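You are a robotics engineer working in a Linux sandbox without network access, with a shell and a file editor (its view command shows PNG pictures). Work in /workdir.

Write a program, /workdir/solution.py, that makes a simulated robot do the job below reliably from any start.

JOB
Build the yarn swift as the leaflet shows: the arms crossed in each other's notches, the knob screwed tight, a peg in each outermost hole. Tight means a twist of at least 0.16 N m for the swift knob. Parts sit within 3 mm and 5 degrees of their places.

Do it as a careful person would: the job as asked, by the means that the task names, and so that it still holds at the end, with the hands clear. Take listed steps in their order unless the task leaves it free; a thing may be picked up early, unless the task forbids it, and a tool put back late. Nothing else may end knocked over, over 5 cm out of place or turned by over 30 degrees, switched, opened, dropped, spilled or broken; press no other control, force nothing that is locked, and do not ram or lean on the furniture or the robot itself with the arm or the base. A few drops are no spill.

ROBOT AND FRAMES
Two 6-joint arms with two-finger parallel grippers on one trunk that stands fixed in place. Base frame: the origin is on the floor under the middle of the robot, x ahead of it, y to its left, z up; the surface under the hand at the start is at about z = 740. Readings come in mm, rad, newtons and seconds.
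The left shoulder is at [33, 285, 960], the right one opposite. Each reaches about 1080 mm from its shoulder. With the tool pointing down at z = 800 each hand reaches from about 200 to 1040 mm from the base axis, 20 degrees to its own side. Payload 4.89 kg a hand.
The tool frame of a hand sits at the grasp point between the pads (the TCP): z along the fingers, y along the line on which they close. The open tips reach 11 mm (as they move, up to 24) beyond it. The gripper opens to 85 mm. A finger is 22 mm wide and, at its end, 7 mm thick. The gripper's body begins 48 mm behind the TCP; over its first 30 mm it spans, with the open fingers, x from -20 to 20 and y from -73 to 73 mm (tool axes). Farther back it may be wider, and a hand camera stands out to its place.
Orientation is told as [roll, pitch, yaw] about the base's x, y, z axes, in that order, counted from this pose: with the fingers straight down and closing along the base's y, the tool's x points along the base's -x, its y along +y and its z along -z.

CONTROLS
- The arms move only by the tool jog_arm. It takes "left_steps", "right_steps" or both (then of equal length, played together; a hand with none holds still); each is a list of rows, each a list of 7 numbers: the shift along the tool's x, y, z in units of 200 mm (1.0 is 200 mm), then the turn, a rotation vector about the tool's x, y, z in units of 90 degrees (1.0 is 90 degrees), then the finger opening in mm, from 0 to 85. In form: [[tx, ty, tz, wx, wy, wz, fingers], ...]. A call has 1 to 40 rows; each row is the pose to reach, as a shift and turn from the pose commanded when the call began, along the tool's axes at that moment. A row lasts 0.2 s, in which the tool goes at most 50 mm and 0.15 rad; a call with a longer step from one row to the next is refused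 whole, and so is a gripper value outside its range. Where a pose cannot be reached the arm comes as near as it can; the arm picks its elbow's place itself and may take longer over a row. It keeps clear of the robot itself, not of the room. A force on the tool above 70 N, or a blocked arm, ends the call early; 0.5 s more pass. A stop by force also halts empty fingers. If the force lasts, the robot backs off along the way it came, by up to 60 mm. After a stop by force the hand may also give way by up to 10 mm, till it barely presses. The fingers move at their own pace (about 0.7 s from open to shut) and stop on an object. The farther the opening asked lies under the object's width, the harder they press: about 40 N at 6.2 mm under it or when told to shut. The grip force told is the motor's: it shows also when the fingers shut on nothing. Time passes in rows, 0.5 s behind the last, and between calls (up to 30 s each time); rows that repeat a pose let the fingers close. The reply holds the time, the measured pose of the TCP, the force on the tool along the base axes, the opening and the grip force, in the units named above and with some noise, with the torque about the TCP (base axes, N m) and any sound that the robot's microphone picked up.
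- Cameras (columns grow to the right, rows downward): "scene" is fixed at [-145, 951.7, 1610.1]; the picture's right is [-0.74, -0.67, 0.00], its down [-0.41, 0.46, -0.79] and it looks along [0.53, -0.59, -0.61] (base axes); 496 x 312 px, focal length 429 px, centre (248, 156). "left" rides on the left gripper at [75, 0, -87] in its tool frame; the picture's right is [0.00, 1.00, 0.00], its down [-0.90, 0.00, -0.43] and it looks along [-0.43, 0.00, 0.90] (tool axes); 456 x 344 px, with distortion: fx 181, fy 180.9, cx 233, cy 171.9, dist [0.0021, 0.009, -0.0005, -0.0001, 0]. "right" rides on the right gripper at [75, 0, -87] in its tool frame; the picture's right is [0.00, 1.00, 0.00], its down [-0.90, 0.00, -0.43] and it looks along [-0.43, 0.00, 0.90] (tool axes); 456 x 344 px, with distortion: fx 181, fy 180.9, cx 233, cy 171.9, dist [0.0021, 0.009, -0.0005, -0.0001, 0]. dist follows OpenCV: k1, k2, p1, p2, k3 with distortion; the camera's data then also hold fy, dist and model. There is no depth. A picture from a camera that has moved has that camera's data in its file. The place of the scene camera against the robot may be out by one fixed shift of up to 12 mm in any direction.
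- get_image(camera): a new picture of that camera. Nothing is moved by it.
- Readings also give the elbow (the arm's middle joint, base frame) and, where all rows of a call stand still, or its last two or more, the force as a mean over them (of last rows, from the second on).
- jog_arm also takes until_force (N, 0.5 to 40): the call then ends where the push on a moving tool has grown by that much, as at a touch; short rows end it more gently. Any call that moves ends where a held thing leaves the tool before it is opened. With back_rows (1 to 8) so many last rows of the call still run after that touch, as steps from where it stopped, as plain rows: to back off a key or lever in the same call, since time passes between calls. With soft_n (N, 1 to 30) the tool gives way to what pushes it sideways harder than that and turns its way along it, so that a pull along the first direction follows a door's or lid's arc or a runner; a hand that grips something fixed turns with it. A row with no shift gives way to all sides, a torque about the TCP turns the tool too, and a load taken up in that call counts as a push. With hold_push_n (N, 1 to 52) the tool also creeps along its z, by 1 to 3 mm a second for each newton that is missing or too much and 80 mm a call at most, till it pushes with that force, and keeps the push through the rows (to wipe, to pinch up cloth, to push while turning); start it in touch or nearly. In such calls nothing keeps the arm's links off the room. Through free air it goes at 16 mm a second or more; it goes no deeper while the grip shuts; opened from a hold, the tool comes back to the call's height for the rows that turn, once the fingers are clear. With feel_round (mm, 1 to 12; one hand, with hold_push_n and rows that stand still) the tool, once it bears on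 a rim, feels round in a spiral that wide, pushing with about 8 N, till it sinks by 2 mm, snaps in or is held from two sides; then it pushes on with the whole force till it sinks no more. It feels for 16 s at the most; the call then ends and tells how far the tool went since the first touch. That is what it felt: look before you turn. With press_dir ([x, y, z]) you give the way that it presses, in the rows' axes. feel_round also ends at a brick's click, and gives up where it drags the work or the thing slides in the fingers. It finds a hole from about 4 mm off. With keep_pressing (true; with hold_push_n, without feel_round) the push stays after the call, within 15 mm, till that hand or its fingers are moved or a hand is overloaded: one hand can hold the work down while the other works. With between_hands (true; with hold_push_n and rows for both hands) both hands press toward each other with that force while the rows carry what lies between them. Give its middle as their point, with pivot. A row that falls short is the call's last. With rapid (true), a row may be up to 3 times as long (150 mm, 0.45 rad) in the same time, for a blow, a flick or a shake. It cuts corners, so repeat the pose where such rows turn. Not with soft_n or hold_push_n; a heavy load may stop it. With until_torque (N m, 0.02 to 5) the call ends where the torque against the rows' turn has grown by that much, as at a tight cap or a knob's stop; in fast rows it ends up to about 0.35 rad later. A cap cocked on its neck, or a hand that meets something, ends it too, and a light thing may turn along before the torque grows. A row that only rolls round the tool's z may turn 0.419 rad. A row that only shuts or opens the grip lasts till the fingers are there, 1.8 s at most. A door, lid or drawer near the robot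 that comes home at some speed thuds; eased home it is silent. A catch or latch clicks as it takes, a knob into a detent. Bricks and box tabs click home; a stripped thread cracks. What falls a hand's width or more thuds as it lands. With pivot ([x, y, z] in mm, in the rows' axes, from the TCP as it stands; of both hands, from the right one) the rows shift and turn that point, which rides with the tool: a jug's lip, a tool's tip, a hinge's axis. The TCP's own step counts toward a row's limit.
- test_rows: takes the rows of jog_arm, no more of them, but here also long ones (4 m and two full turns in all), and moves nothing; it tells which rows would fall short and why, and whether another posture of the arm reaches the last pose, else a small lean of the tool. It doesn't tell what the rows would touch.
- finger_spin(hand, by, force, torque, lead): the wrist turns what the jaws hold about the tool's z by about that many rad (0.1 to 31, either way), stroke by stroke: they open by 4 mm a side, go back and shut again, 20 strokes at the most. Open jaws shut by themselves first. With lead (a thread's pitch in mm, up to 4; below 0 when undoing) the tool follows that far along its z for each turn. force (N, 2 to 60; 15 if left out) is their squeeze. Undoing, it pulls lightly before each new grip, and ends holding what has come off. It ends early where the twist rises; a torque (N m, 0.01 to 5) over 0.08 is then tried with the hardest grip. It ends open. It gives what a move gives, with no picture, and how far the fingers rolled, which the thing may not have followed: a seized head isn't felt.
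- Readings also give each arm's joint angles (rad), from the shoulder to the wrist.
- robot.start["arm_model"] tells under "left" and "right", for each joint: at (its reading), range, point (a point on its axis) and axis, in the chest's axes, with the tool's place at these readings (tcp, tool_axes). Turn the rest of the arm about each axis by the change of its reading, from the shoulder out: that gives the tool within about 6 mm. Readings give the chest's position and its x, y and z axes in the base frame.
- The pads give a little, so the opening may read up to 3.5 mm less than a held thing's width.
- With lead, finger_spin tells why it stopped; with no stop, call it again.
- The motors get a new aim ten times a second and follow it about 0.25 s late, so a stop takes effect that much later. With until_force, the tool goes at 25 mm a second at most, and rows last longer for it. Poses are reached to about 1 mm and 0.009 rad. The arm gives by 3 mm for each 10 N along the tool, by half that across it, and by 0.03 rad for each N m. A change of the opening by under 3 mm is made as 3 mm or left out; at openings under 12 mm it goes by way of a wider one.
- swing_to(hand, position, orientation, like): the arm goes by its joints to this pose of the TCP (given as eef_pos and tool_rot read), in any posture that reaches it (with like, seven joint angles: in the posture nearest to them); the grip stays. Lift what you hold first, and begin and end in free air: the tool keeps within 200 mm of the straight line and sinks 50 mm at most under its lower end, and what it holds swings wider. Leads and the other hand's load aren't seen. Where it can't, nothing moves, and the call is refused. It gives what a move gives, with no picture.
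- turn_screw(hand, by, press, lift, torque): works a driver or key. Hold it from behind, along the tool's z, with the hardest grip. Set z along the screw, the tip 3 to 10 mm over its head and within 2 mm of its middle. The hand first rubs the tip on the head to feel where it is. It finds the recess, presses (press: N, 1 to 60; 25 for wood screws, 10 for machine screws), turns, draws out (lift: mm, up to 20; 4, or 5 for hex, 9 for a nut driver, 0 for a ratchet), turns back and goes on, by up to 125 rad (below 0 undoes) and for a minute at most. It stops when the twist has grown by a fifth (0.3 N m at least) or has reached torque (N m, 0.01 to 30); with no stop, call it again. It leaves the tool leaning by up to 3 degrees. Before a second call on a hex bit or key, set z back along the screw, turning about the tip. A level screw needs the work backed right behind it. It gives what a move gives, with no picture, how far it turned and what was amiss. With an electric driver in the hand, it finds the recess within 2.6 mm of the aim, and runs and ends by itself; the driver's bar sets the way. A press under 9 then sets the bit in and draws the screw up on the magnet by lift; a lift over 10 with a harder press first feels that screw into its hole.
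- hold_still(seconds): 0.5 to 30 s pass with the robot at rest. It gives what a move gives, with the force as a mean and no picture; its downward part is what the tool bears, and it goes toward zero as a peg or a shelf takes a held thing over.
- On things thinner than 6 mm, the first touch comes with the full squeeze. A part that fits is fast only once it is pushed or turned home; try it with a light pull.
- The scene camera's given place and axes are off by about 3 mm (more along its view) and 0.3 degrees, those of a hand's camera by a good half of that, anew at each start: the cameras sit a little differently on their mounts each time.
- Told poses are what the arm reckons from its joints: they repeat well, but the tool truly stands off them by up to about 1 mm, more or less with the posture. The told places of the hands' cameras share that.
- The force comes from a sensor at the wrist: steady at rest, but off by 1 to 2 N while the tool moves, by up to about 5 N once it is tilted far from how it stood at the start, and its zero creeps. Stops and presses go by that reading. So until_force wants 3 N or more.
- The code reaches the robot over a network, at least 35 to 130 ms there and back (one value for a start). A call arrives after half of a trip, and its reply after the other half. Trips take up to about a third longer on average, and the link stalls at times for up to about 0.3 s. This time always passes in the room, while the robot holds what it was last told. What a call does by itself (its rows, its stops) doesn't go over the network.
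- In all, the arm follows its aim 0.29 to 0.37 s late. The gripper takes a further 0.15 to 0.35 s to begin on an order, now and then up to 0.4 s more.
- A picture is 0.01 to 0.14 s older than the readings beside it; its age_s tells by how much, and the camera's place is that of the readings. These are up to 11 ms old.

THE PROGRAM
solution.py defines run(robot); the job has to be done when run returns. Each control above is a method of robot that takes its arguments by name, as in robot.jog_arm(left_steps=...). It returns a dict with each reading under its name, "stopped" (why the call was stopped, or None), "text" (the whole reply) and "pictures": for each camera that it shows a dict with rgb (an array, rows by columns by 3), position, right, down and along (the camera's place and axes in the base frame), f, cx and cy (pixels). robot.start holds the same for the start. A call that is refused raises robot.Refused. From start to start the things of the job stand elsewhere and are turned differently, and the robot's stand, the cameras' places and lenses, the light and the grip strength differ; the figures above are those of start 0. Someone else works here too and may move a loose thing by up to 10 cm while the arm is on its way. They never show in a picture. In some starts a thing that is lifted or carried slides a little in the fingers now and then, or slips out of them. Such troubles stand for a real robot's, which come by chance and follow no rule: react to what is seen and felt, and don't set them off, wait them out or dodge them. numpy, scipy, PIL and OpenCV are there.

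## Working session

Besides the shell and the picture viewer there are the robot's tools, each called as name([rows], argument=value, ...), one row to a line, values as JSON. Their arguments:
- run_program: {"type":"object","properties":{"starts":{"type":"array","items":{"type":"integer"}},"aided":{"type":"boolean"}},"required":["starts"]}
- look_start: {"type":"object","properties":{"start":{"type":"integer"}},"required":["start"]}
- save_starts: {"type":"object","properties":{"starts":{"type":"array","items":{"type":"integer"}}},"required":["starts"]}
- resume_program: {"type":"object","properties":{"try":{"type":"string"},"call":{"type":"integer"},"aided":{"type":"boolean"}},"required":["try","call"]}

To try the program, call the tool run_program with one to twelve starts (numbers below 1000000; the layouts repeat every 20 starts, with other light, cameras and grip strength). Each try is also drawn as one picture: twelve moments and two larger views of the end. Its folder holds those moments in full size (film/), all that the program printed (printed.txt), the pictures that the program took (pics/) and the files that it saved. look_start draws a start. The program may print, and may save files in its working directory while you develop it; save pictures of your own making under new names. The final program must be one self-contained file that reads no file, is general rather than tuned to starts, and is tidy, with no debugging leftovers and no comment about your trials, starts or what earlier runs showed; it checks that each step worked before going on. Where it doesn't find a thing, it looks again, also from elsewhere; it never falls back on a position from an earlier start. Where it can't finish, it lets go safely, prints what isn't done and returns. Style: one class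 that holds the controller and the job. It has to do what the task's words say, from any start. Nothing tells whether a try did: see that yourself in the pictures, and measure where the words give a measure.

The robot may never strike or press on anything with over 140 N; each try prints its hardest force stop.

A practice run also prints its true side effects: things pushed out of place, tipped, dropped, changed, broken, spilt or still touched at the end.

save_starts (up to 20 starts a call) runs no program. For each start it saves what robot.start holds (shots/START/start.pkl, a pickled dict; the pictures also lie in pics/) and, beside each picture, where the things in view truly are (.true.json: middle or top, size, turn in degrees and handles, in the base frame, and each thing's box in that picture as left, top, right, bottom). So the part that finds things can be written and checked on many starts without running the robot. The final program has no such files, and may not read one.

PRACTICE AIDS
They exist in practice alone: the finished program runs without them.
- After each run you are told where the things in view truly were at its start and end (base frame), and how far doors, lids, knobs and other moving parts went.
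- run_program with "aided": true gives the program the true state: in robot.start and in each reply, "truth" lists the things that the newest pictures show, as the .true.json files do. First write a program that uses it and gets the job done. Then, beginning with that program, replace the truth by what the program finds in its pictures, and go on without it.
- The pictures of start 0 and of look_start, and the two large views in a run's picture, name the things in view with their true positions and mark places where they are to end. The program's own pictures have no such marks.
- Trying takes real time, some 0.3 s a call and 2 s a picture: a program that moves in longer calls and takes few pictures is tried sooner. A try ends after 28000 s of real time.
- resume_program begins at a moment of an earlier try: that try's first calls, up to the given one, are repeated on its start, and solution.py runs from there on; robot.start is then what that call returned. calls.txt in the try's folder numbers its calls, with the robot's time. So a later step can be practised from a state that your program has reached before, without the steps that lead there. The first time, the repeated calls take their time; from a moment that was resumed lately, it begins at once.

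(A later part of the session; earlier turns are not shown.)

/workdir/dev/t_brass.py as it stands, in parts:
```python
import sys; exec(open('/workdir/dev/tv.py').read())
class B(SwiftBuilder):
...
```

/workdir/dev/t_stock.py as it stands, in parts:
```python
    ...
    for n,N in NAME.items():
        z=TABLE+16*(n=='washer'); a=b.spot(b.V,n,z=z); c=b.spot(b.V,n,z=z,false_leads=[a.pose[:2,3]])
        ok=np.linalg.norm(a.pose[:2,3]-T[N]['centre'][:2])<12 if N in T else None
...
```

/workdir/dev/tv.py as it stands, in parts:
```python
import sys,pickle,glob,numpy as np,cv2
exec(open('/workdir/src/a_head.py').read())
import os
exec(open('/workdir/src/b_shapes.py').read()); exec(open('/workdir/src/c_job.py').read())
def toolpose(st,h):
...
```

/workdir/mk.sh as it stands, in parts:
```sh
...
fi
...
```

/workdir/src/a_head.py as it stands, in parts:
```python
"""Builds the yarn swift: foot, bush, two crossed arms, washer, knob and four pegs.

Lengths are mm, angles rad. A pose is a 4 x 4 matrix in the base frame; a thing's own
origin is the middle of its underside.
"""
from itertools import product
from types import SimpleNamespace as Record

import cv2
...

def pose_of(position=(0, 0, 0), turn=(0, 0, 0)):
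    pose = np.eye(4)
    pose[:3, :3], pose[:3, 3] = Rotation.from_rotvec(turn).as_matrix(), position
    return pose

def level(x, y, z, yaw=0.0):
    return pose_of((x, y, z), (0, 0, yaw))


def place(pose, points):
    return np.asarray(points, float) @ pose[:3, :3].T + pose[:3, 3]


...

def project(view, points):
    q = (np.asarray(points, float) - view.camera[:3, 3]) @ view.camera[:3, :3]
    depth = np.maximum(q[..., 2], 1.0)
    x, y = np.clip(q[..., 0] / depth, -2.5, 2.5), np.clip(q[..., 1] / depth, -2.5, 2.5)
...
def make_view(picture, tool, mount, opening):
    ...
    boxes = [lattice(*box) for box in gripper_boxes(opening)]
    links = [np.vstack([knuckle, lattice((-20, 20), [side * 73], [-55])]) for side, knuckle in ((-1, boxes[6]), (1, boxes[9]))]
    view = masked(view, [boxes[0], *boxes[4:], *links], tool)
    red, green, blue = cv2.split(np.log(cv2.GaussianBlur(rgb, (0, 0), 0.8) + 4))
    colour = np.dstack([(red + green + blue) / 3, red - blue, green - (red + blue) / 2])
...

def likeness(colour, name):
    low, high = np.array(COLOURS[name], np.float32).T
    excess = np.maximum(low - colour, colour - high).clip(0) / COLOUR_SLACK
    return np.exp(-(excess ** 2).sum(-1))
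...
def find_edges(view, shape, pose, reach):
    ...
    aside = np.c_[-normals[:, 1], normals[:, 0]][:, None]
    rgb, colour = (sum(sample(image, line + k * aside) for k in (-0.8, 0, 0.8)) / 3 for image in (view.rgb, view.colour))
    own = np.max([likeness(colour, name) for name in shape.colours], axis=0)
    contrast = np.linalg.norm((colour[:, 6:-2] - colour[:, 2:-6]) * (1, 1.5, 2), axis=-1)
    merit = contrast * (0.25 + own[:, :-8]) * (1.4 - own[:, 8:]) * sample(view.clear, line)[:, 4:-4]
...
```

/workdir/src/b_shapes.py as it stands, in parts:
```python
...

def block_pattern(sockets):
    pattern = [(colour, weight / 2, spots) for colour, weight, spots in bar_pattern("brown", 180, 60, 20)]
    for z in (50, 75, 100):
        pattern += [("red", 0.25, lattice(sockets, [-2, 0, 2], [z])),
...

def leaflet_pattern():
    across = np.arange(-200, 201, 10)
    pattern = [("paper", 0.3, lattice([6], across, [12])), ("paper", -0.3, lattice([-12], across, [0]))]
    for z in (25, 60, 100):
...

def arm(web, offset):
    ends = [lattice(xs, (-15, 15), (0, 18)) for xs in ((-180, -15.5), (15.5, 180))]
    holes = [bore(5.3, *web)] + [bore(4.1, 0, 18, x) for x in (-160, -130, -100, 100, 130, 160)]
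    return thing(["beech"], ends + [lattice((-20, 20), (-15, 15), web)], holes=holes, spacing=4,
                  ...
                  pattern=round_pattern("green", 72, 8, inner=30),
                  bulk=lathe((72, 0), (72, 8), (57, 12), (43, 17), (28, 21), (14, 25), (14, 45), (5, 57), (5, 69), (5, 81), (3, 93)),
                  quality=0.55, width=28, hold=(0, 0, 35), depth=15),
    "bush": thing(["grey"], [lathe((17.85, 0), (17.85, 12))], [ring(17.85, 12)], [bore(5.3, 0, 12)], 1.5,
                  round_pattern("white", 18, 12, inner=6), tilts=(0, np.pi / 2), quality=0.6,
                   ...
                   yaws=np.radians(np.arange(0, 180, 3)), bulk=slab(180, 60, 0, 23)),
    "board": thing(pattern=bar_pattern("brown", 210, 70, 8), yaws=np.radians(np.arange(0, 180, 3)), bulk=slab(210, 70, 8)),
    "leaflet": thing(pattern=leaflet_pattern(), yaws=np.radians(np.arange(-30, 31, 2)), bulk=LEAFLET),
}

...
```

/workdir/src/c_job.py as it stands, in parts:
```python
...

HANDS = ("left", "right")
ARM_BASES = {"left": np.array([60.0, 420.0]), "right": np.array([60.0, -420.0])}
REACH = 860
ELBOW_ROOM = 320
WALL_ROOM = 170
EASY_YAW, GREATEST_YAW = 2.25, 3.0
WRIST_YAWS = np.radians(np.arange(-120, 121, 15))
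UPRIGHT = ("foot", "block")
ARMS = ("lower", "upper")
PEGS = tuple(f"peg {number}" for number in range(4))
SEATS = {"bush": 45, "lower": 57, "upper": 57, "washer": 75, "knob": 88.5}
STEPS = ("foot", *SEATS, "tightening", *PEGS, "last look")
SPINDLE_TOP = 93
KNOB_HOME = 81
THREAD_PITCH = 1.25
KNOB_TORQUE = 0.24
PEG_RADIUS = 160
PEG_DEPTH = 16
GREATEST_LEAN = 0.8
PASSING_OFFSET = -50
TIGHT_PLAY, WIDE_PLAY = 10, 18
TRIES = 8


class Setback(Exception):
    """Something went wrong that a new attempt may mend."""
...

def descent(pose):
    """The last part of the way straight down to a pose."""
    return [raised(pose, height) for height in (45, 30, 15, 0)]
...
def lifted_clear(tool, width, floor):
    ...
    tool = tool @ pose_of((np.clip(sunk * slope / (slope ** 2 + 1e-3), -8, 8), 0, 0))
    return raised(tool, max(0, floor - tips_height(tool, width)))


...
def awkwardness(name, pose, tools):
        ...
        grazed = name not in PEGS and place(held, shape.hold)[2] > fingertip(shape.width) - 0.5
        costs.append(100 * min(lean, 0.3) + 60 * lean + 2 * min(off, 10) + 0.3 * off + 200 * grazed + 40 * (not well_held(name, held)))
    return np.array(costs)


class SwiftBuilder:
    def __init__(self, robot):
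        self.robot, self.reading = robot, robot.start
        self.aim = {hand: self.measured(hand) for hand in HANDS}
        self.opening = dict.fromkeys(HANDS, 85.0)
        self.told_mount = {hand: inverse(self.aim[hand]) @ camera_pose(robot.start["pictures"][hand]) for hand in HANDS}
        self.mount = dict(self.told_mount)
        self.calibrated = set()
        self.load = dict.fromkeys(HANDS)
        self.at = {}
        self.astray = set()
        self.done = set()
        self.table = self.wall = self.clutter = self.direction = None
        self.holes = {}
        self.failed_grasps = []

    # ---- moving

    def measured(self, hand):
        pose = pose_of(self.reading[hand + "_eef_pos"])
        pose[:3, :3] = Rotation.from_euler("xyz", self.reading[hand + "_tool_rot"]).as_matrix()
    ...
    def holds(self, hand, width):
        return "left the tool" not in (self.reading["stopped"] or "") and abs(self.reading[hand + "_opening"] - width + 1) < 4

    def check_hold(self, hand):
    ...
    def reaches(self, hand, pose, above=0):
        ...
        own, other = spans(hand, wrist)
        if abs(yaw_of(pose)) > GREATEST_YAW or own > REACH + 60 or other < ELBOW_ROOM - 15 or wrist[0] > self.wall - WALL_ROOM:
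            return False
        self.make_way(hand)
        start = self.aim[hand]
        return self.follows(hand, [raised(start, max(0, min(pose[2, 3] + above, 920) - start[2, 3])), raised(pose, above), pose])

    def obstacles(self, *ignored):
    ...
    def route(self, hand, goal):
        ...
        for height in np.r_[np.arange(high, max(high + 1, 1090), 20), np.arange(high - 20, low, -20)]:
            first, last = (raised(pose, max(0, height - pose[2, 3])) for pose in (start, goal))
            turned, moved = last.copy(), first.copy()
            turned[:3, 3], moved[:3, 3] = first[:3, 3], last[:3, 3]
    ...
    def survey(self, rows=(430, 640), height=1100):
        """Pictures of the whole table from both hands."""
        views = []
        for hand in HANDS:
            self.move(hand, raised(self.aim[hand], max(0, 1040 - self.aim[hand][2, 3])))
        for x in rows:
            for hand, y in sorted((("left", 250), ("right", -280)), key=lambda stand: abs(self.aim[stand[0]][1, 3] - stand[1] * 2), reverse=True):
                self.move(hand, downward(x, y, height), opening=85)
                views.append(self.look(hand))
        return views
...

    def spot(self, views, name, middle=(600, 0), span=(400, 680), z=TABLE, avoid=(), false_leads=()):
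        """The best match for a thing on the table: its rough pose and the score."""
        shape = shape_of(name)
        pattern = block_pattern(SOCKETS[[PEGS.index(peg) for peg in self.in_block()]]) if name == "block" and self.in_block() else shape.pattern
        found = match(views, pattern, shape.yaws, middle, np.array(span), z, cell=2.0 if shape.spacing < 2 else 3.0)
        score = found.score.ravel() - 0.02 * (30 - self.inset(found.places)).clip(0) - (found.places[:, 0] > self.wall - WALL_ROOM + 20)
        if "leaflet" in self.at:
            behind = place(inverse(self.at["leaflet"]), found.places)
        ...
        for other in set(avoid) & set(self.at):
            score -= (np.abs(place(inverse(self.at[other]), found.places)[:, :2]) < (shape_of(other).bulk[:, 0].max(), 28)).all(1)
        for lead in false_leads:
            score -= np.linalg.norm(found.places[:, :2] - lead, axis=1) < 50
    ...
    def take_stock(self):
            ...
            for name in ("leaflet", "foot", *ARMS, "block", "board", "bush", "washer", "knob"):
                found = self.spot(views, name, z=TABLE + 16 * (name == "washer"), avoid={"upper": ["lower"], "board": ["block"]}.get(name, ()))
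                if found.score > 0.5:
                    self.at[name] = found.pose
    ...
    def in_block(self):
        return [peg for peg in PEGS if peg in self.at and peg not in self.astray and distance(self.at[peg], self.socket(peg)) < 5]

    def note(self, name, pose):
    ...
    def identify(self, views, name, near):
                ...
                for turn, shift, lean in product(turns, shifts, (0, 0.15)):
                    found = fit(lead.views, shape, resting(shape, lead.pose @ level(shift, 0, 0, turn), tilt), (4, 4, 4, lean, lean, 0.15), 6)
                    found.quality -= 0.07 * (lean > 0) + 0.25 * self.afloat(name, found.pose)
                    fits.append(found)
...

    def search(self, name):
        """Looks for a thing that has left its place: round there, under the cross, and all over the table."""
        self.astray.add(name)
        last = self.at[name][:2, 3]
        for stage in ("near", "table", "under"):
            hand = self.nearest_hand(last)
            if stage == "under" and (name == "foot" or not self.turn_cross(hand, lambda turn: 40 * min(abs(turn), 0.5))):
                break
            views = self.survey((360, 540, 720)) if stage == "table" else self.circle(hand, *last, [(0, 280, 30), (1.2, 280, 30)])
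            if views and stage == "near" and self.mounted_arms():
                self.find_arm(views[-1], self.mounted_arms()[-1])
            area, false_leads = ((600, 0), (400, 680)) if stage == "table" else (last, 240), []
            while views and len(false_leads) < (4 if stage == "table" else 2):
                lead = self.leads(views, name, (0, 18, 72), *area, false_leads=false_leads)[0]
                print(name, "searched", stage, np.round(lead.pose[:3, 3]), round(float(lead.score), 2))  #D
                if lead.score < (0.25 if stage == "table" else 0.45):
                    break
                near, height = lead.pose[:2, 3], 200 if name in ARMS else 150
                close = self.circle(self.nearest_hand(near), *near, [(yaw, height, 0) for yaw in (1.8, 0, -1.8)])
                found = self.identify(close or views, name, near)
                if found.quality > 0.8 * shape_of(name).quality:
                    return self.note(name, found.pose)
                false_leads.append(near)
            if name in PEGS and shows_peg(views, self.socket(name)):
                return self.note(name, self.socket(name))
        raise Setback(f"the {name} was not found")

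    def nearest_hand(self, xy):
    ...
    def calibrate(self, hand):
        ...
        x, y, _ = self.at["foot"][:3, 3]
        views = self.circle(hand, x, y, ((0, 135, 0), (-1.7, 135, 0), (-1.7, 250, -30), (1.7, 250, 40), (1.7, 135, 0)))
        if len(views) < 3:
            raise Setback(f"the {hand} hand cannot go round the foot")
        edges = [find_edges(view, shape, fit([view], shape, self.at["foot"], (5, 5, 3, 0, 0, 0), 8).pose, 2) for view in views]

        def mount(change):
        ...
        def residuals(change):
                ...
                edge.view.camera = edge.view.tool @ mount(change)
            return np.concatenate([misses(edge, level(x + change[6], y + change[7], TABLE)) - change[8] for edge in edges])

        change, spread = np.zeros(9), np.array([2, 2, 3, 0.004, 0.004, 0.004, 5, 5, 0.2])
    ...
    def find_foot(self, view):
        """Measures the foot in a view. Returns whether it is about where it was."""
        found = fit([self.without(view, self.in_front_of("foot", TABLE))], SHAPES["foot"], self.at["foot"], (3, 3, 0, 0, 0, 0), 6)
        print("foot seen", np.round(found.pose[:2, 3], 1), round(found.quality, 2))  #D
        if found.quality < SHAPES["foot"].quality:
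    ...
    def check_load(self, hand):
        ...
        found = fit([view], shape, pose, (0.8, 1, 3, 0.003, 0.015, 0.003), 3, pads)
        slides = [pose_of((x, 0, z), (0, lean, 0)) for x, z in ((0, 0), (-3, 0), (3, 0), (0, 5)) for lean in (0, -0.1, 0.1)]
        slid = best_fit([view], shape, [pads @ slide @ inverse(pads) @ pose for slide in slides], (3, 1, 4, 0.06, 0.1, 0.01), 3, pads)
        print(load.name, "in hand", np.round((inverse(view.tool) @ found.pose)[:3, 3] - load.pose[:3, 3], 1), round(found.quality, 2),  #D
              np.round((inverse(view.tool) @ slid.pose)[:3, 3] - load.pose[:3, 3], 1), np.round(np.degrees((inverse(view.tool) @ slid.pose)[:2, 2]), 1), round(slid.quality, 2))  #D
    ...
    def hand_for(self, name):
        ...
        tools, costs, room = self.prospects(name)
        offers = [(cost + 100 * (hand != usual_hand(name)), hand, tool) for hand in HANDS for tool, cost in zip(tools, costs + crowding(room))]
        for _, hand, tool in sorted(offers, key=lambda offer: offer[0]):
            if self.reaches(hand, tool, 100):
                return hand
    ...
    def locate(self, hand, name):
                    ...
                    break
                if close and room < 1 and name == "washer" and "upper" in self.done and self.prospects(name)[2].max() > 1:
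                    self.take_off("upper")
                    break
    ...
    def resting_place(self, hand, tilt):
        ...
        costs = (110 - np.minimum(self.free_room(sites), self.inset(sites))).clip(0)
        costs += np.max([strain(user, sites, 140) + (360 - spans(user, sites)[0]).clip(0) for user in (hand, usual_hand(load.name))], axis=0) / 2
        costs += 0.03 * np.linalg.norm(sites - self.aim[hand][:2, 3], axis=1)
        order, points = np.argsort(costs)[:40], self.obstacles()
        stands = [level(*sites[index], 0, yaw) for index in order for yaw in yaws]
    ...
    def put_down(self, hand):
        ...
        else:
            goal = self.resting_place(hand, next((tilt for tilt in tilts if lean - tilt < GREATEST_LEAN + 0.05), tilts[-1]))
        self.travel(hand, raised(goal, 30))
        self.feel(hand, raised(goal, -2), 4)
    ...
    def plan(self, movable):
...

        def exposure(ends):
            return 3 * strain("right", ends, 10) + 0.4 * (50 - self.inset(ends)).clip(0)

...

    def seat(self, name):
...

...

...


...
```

```bash
cd /workdir && cat > dev/ed.py <<'EOF'
def edit(f, pairs):
    s=open(f).read()
    for a,b in pairs:
        assert s.count(a)==1, (s.count(a), a)
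        s=s.replace(a,b)
    open(f,'w').write(s)
EOF
python3 - <<'EOF'
import sys; sys.path.insert(0,'/workdir/dev')
from ed import edit
edit('/workdir/src/a_head.py',[
('''"""Builds the yarn swift: foot, bush, two crossed arms, washer, knob and four pegs.

Lengths are mm, angles rad. A pose is a 4 x 4 matrix in the base frame; a thing's own
origin is the middle of its underside.
"""''','''"""Builds the yarn swift: foot, bush, two crossed arms, washer, knob and four pegs.

Things are found by their colours in the hand cameras' pictures and measured by fitting their
outlines. Each part is lowered onto its seat by touch and checked in a picture afterwards.

Lengths are mm, angles rad. A pose is a 4 x 4 matrix in the base frame; a thing's own
origin is the middle of its underside. The "lower" arm has its notch up, the "upper" one down.
"""'''),
('''def pose_of(position=(0, 0, 0), turn=(0, 0, 0)):
''','''def pose_of(position=(0, 0, 0), turn=(0, 0, 0)):
    """A pose from a position and a rotation vector."""
'''),
('''def level(x, y, z, yaw=0.0):
''','''def level(x, y, z, yaw=0.0):
    """A pose that is turned about the vertical only."""
'''),
('''def place(pose, points):
''','''def place(pose, points):
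    """Points given in the frame of a pose, in the frame that the pose is given in."""
'''),
('''def project(view, points):
''','''def project(view, points):
    """The pixels at which points appear."""
'''),
('''    links = [np.vstack([knuckle, lattice((-20, 20), [side * 73], [-55])]) for side, knuckle in ((-1, boxes[6]), (1, boxes[9]))]
''','''    links = [np.vstack([knuckle, lattice((-20, 20), [side * 73], [-55])])
             for side, knuckle in ((-1, boxes[6]), (1, boxes[9]))]
'''),
('''def likeness(colour, name):
''','''def likeness(colour, name):
    """From 0 to 1, how well colours agree with a named one."""
'''),
('''    rgb, colour = (sum(sample(image, line + k * aside) for k in (-0.8, 0, 0.8)) / 3 for image in (view.rgb, view.colour))
''','''    rgb, colour = (sum(sample(image, line + k * aside) for k in (-0.8, 0, 0.8)) / 3
                   for image in (view.rgb, view.colour))
'''),
])
edit('/workdir/src/b_shapes.py',[
('''                  bulk=lathe((72, 0), (72, 8), (57, 12), (43, 17), (28, 21), (14, 25), (14, 45), (5, 57), (5, 69), (5, 81), (3, 93)),
''','''                  bulk=lathe((72, 0), (72, 8), (57, 12), (43, 17), (28, 21), (14, 25), (14, 45),
                             (5, 57), (5, 69), (5, 81), (3, 93)),
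'''),
('''    "board": thing(pattern=bar_pattern("brown", 210, 70, 8), yaws=np.radians(np.arange(0, 180, 3)), bulk=slab(210, 70, 8)),
''','''    "board": thing(pattern=bar_pattern("brown", 210, 70, 8), yaws=np.radians(np.arange(0, 180, 3)),
                   bulk=slab(210, 70, 8)),
'''),
('''def block_pattern(sockets):
''','''def block_pattern(sockets):
    """The peg block with a peg standing in each of these sockets."""
'''),
('''def leaflet_pattern():
''','''def leaflet_pattern():
    """The leaflet, which leans back from its lower edge."""
'''),
('''def arm(web, offset):
''','''def arm(web, offset):
    """An arm whose notch leaves wood between these heights, and that is held so far from its middle."""
'''),
])
edit('/workdir/src/c_job.py',[
('''HANDS = ("left", "right")
ARM_BASES = {"left": np.array([60.0, 420.0]), "right": np.array([60.0, -420.0])}
REACH = 860
ELBOW_ROOM = 320
WALL_ROOM = 170
EASY_YAW, GREATEST_YAW = 2.25, 3.0
WRIST_YAWS = np.radians(np.arange(-120, 121, 15))
UPRIGHT = ("foot", "block")
ARMS = ("lower", "upper")
PEGS = tuple(f"peg {number}" for number in range(4))
SEATS = {"bush": 45, "lower": 57, "upper": 57, "washer": 75, "knob": 88.5}
STEPS = ("foot", *SEATS, "tightening", *PEGS, "last look")
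SPINDLE_TOP = 93
KNOB_HOME = 81
THREAD_PITCH = 1.25
KNOB_TORQUE = 0.24
PEG_RADIUS = 160
PEG_DEPTH = 16
GREATEST_LEAN = 0.8
PASSING_OFFSET = -50
TIGHT_PLAY, WIDE_PLAY = 10, 18
TRIES = 8
''','''HANDS = ("left", "right")
ARM_BASES = {"left": np.array([60.0, 420.0]), "right": np.array([60.0, -420.0])}
REACH = 860                            # from a hand to the base of its own arm, at most
ELBOW_ROOM = 320                       # from a hand to the base of the other arm, at least
WALL_ROOM = 170                        # from a wrist to the wall behind the table, at least
EASY_YAW, GREATEST_YAW = 2.25, 3.0
WRIST_YAWS = np.radians(np.arange(-120, 121, 15))
GREATEST_LEAN = 0.8                    # of the fingers from straight down
TIGHT_PLAY, WIDE_PLAY = 10, 18         # how much wider than a thing the fingers open
PASSING_OFFSET = -50                   # where along an arm each hand holds it in passing it over

UPRIGHT = ("foot", "block")
ARMS = ("lower", "upper")
PEGS = tuple(f"peg {number}" for number in range(1, 5))
SEATS = {"bush": 45, "lower": 57, "upper": 57, "washer": 75, "knob": 88.5}    # undersides over the table
SPINDLE_TOP = 93
KNOB_HOME = 81                         # the knob's underside once it is screwed down
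THREAD_PITCH = 1.25
KNOB_TORQUE = 0.24
PEG_RADIUS = 160                       # from the spindle to the outermost holes
PEG_DEPTH = 16
HOLES = tuple(product(ARMS, (-1, 1)))
STEPS = ("foot", *SEATS, "tightening", *PEGS, "last look")
TRIES = 8
'''),
('''        costs.append(100 * min(lean, 0.3) + 60 * lean + 2 * min(off, 10) + 0.3 * off + 200 * grazed + 40 * (not well_held(name, held)))
''','''        costs.append(100 * min(lean, 0.3) + 60 * lean + 2 * min(off, 10) + 0.3 * off
                     + 200 * grazed + 40 * (not well_held(name, held)))
'''),
('''class SwiftBuilder:
    def __init__(self, robot):
        self.robot, self.reading = robot, robot.start
        self.aim = {hand: self.measured(hand) for hand in HANDS}
        self.opening = dict.fromkeys(HANDS, 85.0)
        self.told_mount = {hand: inverse(self.aim[hand]) @ camera_pose(robot.start["pictures"][hand]) for hand in HANDS}
        self.mount = dict(self.told_mount)
        self.calibrated = set()
        self.load = dict.fromkeys(HANDS)
        self.at = {}
        self.astray = set()
        self.done = set()
        self.table = self.wall = self.clutter = self.direction = None
        self.holes = {}
        self.failed_grasps = []
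''','''class SwiftBuilder:
    """Drives both hands, keeps track of where things are, and takes the steps of the leaflet."""

    def __init__(self, robot):
        self.robot, self.reading = robot, robot.start
        self.aim = {hand: self.measured(hand) for hand in HANDS}
        self.opening = dict.fromkeys(HANDS, 85.0)
        self.told_mount = {hand: inverse(self.aim[hand]) @ camera_pose(robot.start["pictures"][hand]) for hand in HANDS}
        self.mount = dict(self.told_mount)
        self.calibrated = set()
        self.load = dict.fromkeys(HANDS)    # what each hand holds, and its pose in the tool frame
        self.at = {}                        # the poses of the things that are not held
        self.astray = set()                 # the things that have to be looked for again
        self.done = set()
        self.table = self.wall = None       # the table's edges, and the x of its far one
        self.clutter = None                 # places on the table that something unknown covers
        self.direction = None               # the yaw that the lower arm is to get
        self.holes = {}                     # for each peg, its arm and which end of it
        self.failed_grasps = []
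'''),
('''        return "left the tool" not in (self.reading["stopped"] or "") and abs(self.reading[hand + "_opening"] - width + 1) < 4
''','''        slipped = "left the tool" in (self.reading["stopped"] or "")
        return not slipped and abs(self.reading[hand + "_opening"] - width + 1) < 4
'''),
('''        if abs(yaw_of(pose)) > GREATEST_YAW or own > REACH + 60 or other < ELBOW_ROOM - 15 or wrist[0] > self.wall - WALL_ROOM:
            return False
        self.make_way(hand)
        start = self.aim[hand]
        return self.follows(hand, [raised(start, max(0, min(pose[2, 3] + above, 920) - start[2, 3])), raised(pose, above), pose])
''','''        cramped = other < ELBOW_ROOM - 15 or wrist[0] > self.wall - WALL_ROOM
        if cramped or own > REACH + 60 or abs(yaw_of(pose)) > GREATEST_YAW:
            return False
        self.make_way(hand)
        start = at_least(self.aim[hand], min(pose[2, 3] + above, 920))
        return self.follows(hand, [start, raised(pose, above), pose])
'''),
('''def descent(pose):
''','''def at_least(pose, z):
    """A pose, raised to this height if it is lower."""
    return raised(pose, max(0, z - pose[2, 3]))


def descent(pose):
'''),
('''            first, last = (raised(pose, max(0, height - pose[2, 3])) for pose in (start, goal))
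''','''            first, last = at_least(start, height), at_least(goal, height)
'''),
('''    return raised(tool, max(0, floor - tips_height(tool, width)))
''','''    return raised(tool, max(0, floor - tips_height(tool, width)))
'''),
('''            self.move(hand, raised(self.aim[hand], max(0, 1040 - self.aim[hand][2, 3])))
        for x in rows:
            for hand, y in sorted((("left", 250), ("right", -280)), key=lambda stand: abs(self.aim[stand[0]][1, 3] - stand[1] * 2), reverse=True):
                self.move(hand, downward(x, y, height), opening=85)
''','''            self.move(hand, at_least(self.aim[hand], 1040))
        for x in rows:
            for hand in sorted(HANDS, key=lambda hand: -abs(self.aim[hand][1, 3] - 2 * lanes[hand])):
                self.move(hand, downward(x, lanes[hand], height), opening=85)
'''),
('''        """Pictures of the whole table from both hands."""
        views = []
''','''        """Pictures of the whole table from both hands; the one that is farther in moves first."""
        views, lanes = [], {"left": 250, "right": -280}
'''),
('''        shape = shape_of(name)
        pattern = block_pattern(SOCKETS[[PEGS.index(peg) for peg in self.in_block()]]) if name == "block" and self.in_block() else shape.pattern
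        found = match(views, pattern, shape.yaws, middle, np.array(span), z, cell=2.0 if shape.spacing < 2 else 3.0)
        score = found.score.ravel() - 0.02 * (30 - self.inset(found.places)).clip(0) - (found.places[:, 0] > self.wall - WALL_ROOM + 20)
''','''        shape, filled = shape_of(name), [PEGS.index(peg) for peg in self.in_block()]
        pattern = block_pattern(SOCKETS[filled]) if name == "block" and filled else shape.pattern
        found = match(views, pattern, shape.yaws, middle, np.array(span), z, cell=2.0 if shape.spacing < 2 else 3.0)
        score = found.score.ravel() - 0.02 * (30 - self.inset(found.places)).clip(0)
        score -= found.places[:, 0] > self.wall - WALL_ROOM + 20
'''),
('''            score -= (np.abs(place(inverse(self.at[other]), found.places)[:, :2]) < (shape_of(other).bulk[:, 0].max(), 28)).all(1)
''','''            offset = np.abs(place(inverse(self.at[other]), found.places)[:, :2])
            score -= (offset < (shape_of(other).bulk[:, 0].max(), 28)).all(1)
'''),
('''                found = self.spot(views, name, z=TABLE + 16 * (name == "washer"), avoid={"upper": ["lower"], "board": ["block"]}.get(name, ()))
''','''                lookalikes = {"upper": ["lower"], "board": ["block"]}.get(name, ())
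                found = self.spot(views, name, z=TABLE + 16 * (name == "washer"), avoid=lookalikes)
'''),
('''        return [peg for peg in PEGS if peg in self.at and peg not in self.astray and distance(self.at[peg], self.socket(peg)) < 5]
''','''        """The pegs that still stand in their sockets."""
        known = set(self.at) - self.astray
        return [peg for peg in PEGS if peg in known and distance(self.at[peg], self.socket(peg)) < 5]
'''),
('''                    found = fit(lead.views, shape, resting(shape, lead.pose @ level(shift, 0, 0, turn), tilt), (4, 4, 4, lean, lean, 0.15), 6)
''','''                    pose = resting(shape, lead.pose @ level(shift, 0, 0, turn), tilt)
                    found = fit(lead.views, shape, pose, (4, 4, 4, lean, lean, 0.15), 6)
'''),
('''            if stage == "under" and (name == "foot" or not self.turn_cross(hand, lambda turn: 40 * min(abs(turn), 0.5))):
                break
            views = self.survey((360, 540, 720)) if stage == "table" else self.circle(hand, *last, [(0, 280, 30), (1.2, 280, 30)])
            if views and stage == "near" and self.mounted_arms():
                self.find_arm(views[-1], self.mounted_arms()[-1])
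            area, false_leads = ((600, 0), (400, 680)) if stage == "table" else (last, 240), []
            while views and len(false_leads) < (4 if stage == "table" else 2):
                lead = self.leads(views, name, (0, 18, 72), *area, false_leads=false_leads)[0]
                print(name, "searched", stage, np.round(lead.pose[:3, 3]), round(float(lead.score), 2))  #D
                if lead.score < (0.25 if stage == "table" else 0.45):
                    break
                near, height = lead.pose[:2, 3], 200 if name in ARMS else 150
                close = self.circle(self.nearest_hand(near), *near, [(yaw, height, 0) for yaw in (1.8, 0, -1.8)])
                found = self.identify(close or views, name, near)
                if found.quality > 0.8 * shape_of(name).quality:
                    return self.note(name, found.pose)
                false_leads.append(near)
            if name in PEGS and shows_peg(views, self.socket(name)):
                return self.note(name, self.socket(name))
        raise Setback(f"the {name} was not found")
''','''            if stage == "under" and not self.turn_cross(hand, lambda turn: 40 * min(abs(turn), 0.5)):
                break
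            if stage == "table":
                views, area, count, least = self.survey((360, 540, 720)), WHOLE_TABLE, 4, 0.25
            else:
                views = self.circle(hand, *last, [(0, 280, 30), (1.2, 280, 30)])
                area, count, least = (last, 240), 2, 0.45
            if views and stage == "near" and self.mounted_arms():
                self.find_arm(views[-1], self.mounted_arms()[-1])
            print("stage", stage, end=" ")  #D
            pose = self.follow_leads(views, name, area, count, least) if views else None
            if pose is None and name in PEGS and shows_peg(views, self.socket(name)):
                pose = self.socket(name)
            if pose is not None:
                self.note(name, pose)
                return
        raise Setback(f"the {name} was not found")
'''),
('''        for stage in ("near", "table", "under"):
''','''        for stage in ("near", "table") if name == "foot" else ("near", "table", "under"):
'''),
('''    def search(self, name):
        """Looks for a thing that has left its place: round there, under the cross, and all over the table."""
''','''    def follow_leads(self, views, name, area, count, least):
        """Looks closely at so many matches in an area that score at least so much. Gives the thing's pose or None."""
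        false_leads = []
        for _ in range(count):
            lead = self.leads(views, name, (0, 18, 72), *area, false_leads=false_leads)[0]
            print(name, "searched", np.round(lead.pose[:3, 3]), round(float(lead.score), 2))  #D
            if lead.score < least:
                break
            near, height = lead.pose[:2, 3], 200 if name in ARMS else 150
            close = self.circle(self.nearest_hand(near), *near, [(yaw, height, 0) for yaw in (1.8, 0, -1.8)])
            found = self.identify(close or views, name, near)
            if found.quality > 0.8 * shape_of(name).quality:
                return found.pose
            false_leads.append(near)
        return None

    def search(self, name):
        """Looks for a thing that has left its place: round there, all over the table, and under the cross."""
'''),
('''    def spot(self, views, name, middle=(600, 0), span=(400, 680), z=TABLE, avoid=(), false_leads=()):
        """The best match for a thing on the table: its rough pose and the score."""
''','''    def spot(self, views, name, middle, span, z=TABLE, avoid=(), false_leads=()):
        """The best match for a thing in an area of the table: its rough pose and the score."""
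'''),
('''self.spot(views, name, z=TABLE + 16 * (name == "washer"), avoid=lookalikes)''','''self.spot(views, name, *WHOLE_TABLE, TABLE + 16 * (name == "washer"), lookalikes)'''),
('''WRIST_YAWS = np''','''WHOLE_TABLE = ((600, 0), (400, 680))   # the middle and the half sizes of the area that is searched
WRIST_YAWS = np'''),
('''        views = self.circle(hand, x, y, ((0, 135, 0), (-1.7, 135, 0), (-1.7, 250, -30), (1.7, 250, 40), (1.7, 135, 0)))
''','''        views = self.circle(hand, x, y, ((0, 135, 0), (-1.7, 135, 0), (-1.7, 250, -30), (1.7, 250, 40), (1.7, 135, 0)))
'''),
('''        edges = [find_edges(view, shape, fit([view], shape, self.at["foot"], (5, 5, 3, 0, 0, 0), 8).pose, 2) for view in views]
''','''        fits = [fit([view], shape, self.at["foot"], (5, 5, 3, 0, 0, 0), 8) for view in views]
        edges = [find_edges(view, shape, found.pose, 2) for view, found in zip(views, fits)]
'''),
('''            return np.concatenate([misses(edge, level(x + change[6], y + change[7], TABLE)) - change[8] for edge in edges])
''','''            foot = level(x + change[6], y + change[7], TABLE)
            return np.concatenate([misses(edge, foot) for edge in edges]) - change[8]
'''),
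('''        found = fit([self.without(view, self.in_front_of("foot", TABLE))], SHAPES["foot"], self.at["foot"], (3, 3, 0, 0, 0, 0), 6)
''','''        view = self.without(view, self.in_front_of("foot", TABLE))
        found = fit([view], SHAPES["foot"], self.at["foot"], (3, 3, 0, 0, 0, 0), 6)
'''),
('''        slides = [pose_of((x, 0, z), (0, lean, 0)) for x, z in ((0, 0), (-3, 0), (3, 0), (0, 5)) for lean in (0, -0.1, 0.1)]
        slid = best_fit([view], shape, [pads @ slide @ inverse(pads) @ pose for slide in slides], (3, 1, 4, 0.06, 0.1, 0.01), 3, pads)
''','''        slides = [pads @ pose_of((x, 0, z), (0, lean, 0)) @ inverse(pads) @ pose
                  for x, z in ((0, 0), (-3, 0), (3, 0), (0, 5)) for lean in (0, -0.1, 0.1)]
        slid = best_fit([view], shape, slides, (3, 1, 4, 0.06, 0.1, 0.01), 3, pads)
'''),
('''        offers = [(cost + 100 * (hand != usual_hand(name)), hand, tool) for hand in HANDS for tool, cost in zip(tools, costs + crowding(room))]
''','''        offers = [(cost + 100 * (hand != usual_hand(name)), hand, tool)
                  for hand in HANDS for tool, cost in zip(tools, costs + crowding(room))]
'''),
('''                if close and room < 1 and name == "washer" and "upper" in self.done and self.prospects(name)[2].max() > 1:
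''','''                trapped = close and room < 1 and name == "washer" and "upper" in self.done
                if trapped and self.prospects(name)[2].max() > 1:
'''),
('''        costs += np.max([strain(user, sites, 140) + (360 - spans(user, sites)[0]).clip(0) for user in (hand, usual_hand(load.name))], axis=0) / 2
''','''        costs += np.max([strain(user, sites, 140) + (360 - spans(user, sites)[0]).clip(0)
                         for user in (hand, usual_hand(load.name))], axis=0) / 2
'''),
('''            goal = self.resting_place(hand, next((tilt for tilt in tilts if lean - tilt < GREATEST_LEAN + 0.05), tilts[-1]))
''','''            tilt = next((tilt for tilt in tilts if lean - tilt < GREATEST_LEAN + 0.05), tilts[-1])
            goal = self.resting_place(hand, tilt)
'''),
('''        def exposure(ends):
            return 3 * strain("right", ends, 10) + 0.4 * (50 - self.inset(ends)).clip(0)

        margins = {"leaflet": 55, "knob": 55, "washer": 55, **dict.fromkeys(PEGS, 65)}
        yaws = np.radians(np.arange(0, 180, 5))
        directions = np.c_[np.cos(yaws), np.sin(yaws)]
        bars = np.array([sum(2 * nearness(name, margin, direction) for name, margin in margins.items())
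                         + sum(exposure(sites + side * PEG_RADIUS * direction) for side in (-1, 1)) for direction in directions])
        total = cost + bars + np.roll(bars, len(yaws) // 2, axis=0) + [3 * nearness("upper", 45, direction) for direction in directions]
''','''        def bar_cost(direction):
            margins = {"leaflet": 55, "knob": 55, "washer": 55, **dict.fromkeys(PEGS, 65)}
            ends = np.array([sites + side * PEG_RADIUS * direction for side in (-1, 1)])
            exposure = 3 * strain("right", ends, 10) + 0.4 * (50 - self.inset(ends)).clip(0)
            return sum(2 * nearness(name, margin, direction) for name, margin in margins.items()) + exposure.sum(0)

        yaws = np.radians(np.arange(0, 180, 5))
        directions = np.c_[np.cos(yaws), np.sin(yaws)]
        bars = np.array([bar_cost(direction) for direction in directions])
        total = cost + bars + np.roll(bars, len(yaws) // 2, axis=0)
        total += [3 * nearness("upper", 45, direction) for direction in directions]
'''),
('''            self.move(hand, raised(self.aim[hand], max(0, 1000 - self.aim[hand][2, 3])))
''','''            self.move(hand, at_least(self.aim[hand], 1000))
'''),
('''            goal, _ = self.choose(hand, goals, self.obstacles("foot", "bush", "washer", *ARMS * (name not in ARMS)), height + 40, costs)
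''','''            goal, _ = self.choose(hand, goals, self.obstacles(*beneath), height + 40, costs)
'''),
('''        nudges = [(0, 0), (0, 0), (1.2, 0)''','''        beneath = ("foot", "bush", "washer") + (() if name in ARMS else ARMS)
        nudges = [(0, 0), (0, 0), (1.2, 0)'''),
('''        view = self.without(self.look(hand), self.done - {"foot", "bush", carrier})
        pose = view.tool @ self.load[hand].pose
        found = fit([masked(view, SHAPES["peg"].pieces, pose)], SHAPES[carrier], self.at[carrier], (0.7, 0.7, 0.4, 0.01, 0.03, 0.02), 6)
''','''        pose = self.measured(hand) @ self.load[hand].pose
        view = masked(self.without(self.look(hand), self.done - {"foot", "bush", carrier}), SHAPES["peg"].pieces, pose)
        found = fit([view], SHAPES[carrier], self.at[carrier], (0.7, 0.7, 0.4, 0.01, 0.03, 0.02), 6)
'''),
('''            if found.quality > 0.85 * shape.quality and np.linalg.norm(offset[:2]) < 3 and abs(offset[2]) < 3.6 and tilt_of(found.pose) < 0.08:
''','''            in_place = np.linalg.norm(offset[:2]) < 3 and abs(offset[2]) < 3.6 and tilt_of(found.pose) < 0.08
            if in_place and found.quality > 0.85 * shape.quality:
'''),
('''            self.reading = self.robot.finger_spin(hand=hand, by=8.4 if rolled < 30 else 4.2, force=15, torque=KNOB_TORQUE, lead=THREAD_PITCH)
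''','''            self.reading = self.robot.finger_spin(hand=hand, by=8.4 if rolled < 30 else 4.2, force=15,
                                                  torque=KNOB_TORQUE, lead=THREAD_PITCH)
'''),
('''        holes = [(carrier, side) for carrier in ARMS for side in (-1, 1)]
        holes.sort(key=lambda hole: -distance(self.at[hole[0]] @ pose_of((hole[1] * PEG_RADIUS, 0, 0)), self.at["block"]))
        self.holes = dict(zip(PEGS, holes))
''','''        self.holes = dict(zip(PEGS, sorted(HOLES, key=lambda hole: -distance(self.hole(*hole), self.at["block"]))))
'''),
('''    def seat(self, name):
        """The pose that a part is to have on the swift."""
        if name in PEGS:
            carrier, side = self.holes[name]
            return level(*place(self.at[carrier], (side * PEG_RADIUS, 0, 18 - PEG_DEPTH)))
''','''    def hole(self, carrier, side):
        """The pose of a peg in the outermost hole at one end of an arm."""
        return level(*place(self.at[carrier], (side * PEG_RADIUS, 0, 18 - PEG_DEPTH)))

    def seat(self, name):
        """The pose that a part is to have on the swift."""
        if name in PEGS:
            return self.hole(*self.holes[name])
'''),
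('''    def do(self, step, again):
''','''    def do(self, step, again):
        """Takes one step, after clearing up what an attempt that failed has left."""
'''),
('''    def build(self):
        tries = []
        while step := self.next_step():
            if tries.count(step) == TRIES:
                print("Stopped. Not done:", ", ".join(step for step in STEPS if step not in self.done))
                break
            try:
                self.do(step, step in tries)
            except (Setback, self.robot.Refused) as trouble:
                print("SETBACK", step, trouble)  #D
            tries.append(step)
        for hand in HANDS:
            try:
                if self.load[hand]:
                    self.put_down(hand)
            except (Setback, self.robot.Refused):
                if self.load[hand]:
                    self.feel(hand, raised(self.aim[hand], -self.headroom(hand, self.aim[hand])), 4)
                    self.release(hand)
            self.park(hand)
''','''    def attempt(self, action, *arguments):
        """Carries out an action. Returns what went wrong, or None."""
        try:
            action(*arguments)
        except (Setback, self.robot.Refused, ValueError, cv2.error) as trouble:
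            print("SETBACK", *arguments[:1], trouble)  #D
            if not isinstance(trouble, Setback): _tb.print_exc(file=__import__("sys").stdout)  #D
            return trouble
        return None

    def lower_load(self, hand):
        """Sets the load down on whatever is under it."""
        self.feel(hand, raised(self.aim[hand], -self.headroom(hand, self.aim[hand])), 4)
        self.release(hand)

    def withdraw(self, hand):
        """Lays down what the hand holds and takes the hand clear of the work."""
        for way in (self.put_down, self.lower_load):
            if self.load[hand]:
                self.attempt(way, hand)
        if self.attempt(self.park, hand):
            self.move(hand, at_least(self.aim[hand], 1040))

    def build(self):
        """Takes the steps in their order, each till it has worked or has been tried often enough."""
        tries, trouble = [], None
        while (step := self.next_step()) and tries.count(step) < TRIES:
            trouble = self.attempt(self.do, step, step in tries) or trouble
            tries.append(step)
        for hand in HANDS:
            self.withdraw(hand)
        if step:
            print("Stopped:", trouble or "the pegs do not stay in")
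            print("Not done:", ", ".join(step for step in STEPS if step not in self.done))
'''),
])
EOF
./mk.sh && awk 'length>120{print FILENAME":"FNR": "length}' solution.py; grep -n "print" solution.py; grep -n "spot(" src/c_job.py dev/*.py | head -20
```

```text
1567 solution.py
1562:            print("Stopped:", trouble or "the pegs do not stay in")
1563:            print("Not done:", ", ".join(step for step in STEPS if step not in self.done))
src/c_job.py:393:    def spot(self, views, name, middle, span, z=TABLE, avoid=(), false_leads=()):
src/c_job.py:422:                found = self.spot(views, name, *WHOLE_TABLE, TABLE + 16 * (name == "washer"), lookalikes)
src/c_job.py:498:            leads.append(Record(views=clear, **vars(self.spot(clear, name, *area, z, **options))))
src/c_job.py:930:            rough = self.spot([view], "foot", self.at["foot"][:2, 3], 150)
dev/c_job_014.py:248:    def spot(self, views, name, middle=(600, 0), span=(400, 680), z=TABLE, avoid=()):
dev/c_job_014.py:272:                found = self.spot(views, name, z=TABLE + 16 * (name == "washer"), avoid={"upper": ["lower"], "board": ["block"]}.get(name, ()))
dev/c_job_014.py:332:        spots = [self.spot(alike, name, near, 60, TABLE + z) for z in ((0,) if upright else (0, 9, 18, 36, 57, 66, 75))]
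dev/c_job_014.py:357:            rough = max((self.spot(views, name, middle, span, TABLE + z) for z in (0, 18, 66)), key=lambda found: found.score)
dev/c_job_014.py:421:            rough = self.spot([view], "foot", self.at["foot"][:2, 3], 150)
dev/c_job_022.py:259:    def spot(self, views, name, middle=(600, 0), span=(400, 680), z=TABLE, avoid=(), false_leads=()):
dev/c_job_022.py:285:                found = self.spot(views, name, z=TABLE + 16 * (name == "washer"), avoid={"upper": ["lower"], "board": ["block"]}.get(name, ()))
dev/c_job_022.py:356:            leads.append(Record(views=clear, **vars(self.spot(clear, name, *area, z, **options))))
dev/c_job_022.py:696:            rough = self.spot([view], "foot", self.at["foot"][:2, 3], 150)
dev/c_job_028.py:291:    def spot(self, views, name, middle=(600, 0), span=(400, 680), z=TABLE, avoid=(), false_leads=()):
dev/c_job_028.py:317:                found = self.spot(views, name, z=TABLE + 16 * (name == "washer"), avoid={"upper": ["lower"], "board": ["block"]}.get(name, ()))
dev/c_job_028.py:388:            leads.append(Record(views=clear, **vars(self.spot(clear, name, *area, z, **options))))
dev/c_job_028.py:772:            rough = self.spot([view], "foot", self.at["foot"][:2, 3], 150)
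dev/c_job_030.py:378:    def spot(self, views, name, middle=(600, 0), span=(400, 680), z=TABLE, avoid=(), false_leads=()):
dev/c_job_030.py:404:                found = self.spot(views, name, z=TABLE + 16 * (name == "washer"), avoid={"upper": ["lower"], "board": ["block"]}.get(name, ()))
dev/c_job_030.py:478:            leads.append(Record(views=clear, **vars(self.spot(clear, name, *area, z, **options))))
```

```bash
cd /workdir && python3 - <<'EOF'
import sys; sys.path.insert(0,'/workdir/dev')
from ed import edit
edit('/workdir/src/c_job.py',[
('''            self.move(hand, at_least(self.aim[hand], 1040))

    def build''','''            self.attempt(self.move, hand, at_least(self.aim[hand], 1040))

    def build'''),
])
EOF
sed -i 's/b.spot(b.V,n,z=z)/b.spot(b.V,n,*WHOLE_TABLE,z=z)/; s/b.spot(b.V,n,z=z,false/b.spot(b.V,n,*WHOLE_TABLE,z=z,false/' dev/t_stock.py; python3 dev/t_stock.py 024_start100 024_start101 029_start79 && ./mk.sh dev
```

```text
024_start100 wall 1045 leaf 801  0.91/0.67 bu 0.91/0.12 wa 0.95/0.05 kn 0.92/0.36 fo 0.99/0.20 bl 1.07/0.56
024_start101 wall 1050 leaf 762 [ 6. -3.] 0.98/0.75 bu 0.97/0.26 wa 0.99/0.01 kn 0.85/0.31 fo 0.98/0.21 bl 0.74/0.39
029_start79 wall 1095 leaf 828  0.94/0.69 bu 0.97/0.08 wa 0.99/0.06 kn 0.87/0.23 fo 0.99/0.19 bl 1.05/0.66@684,-348
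1652 solution.py
```

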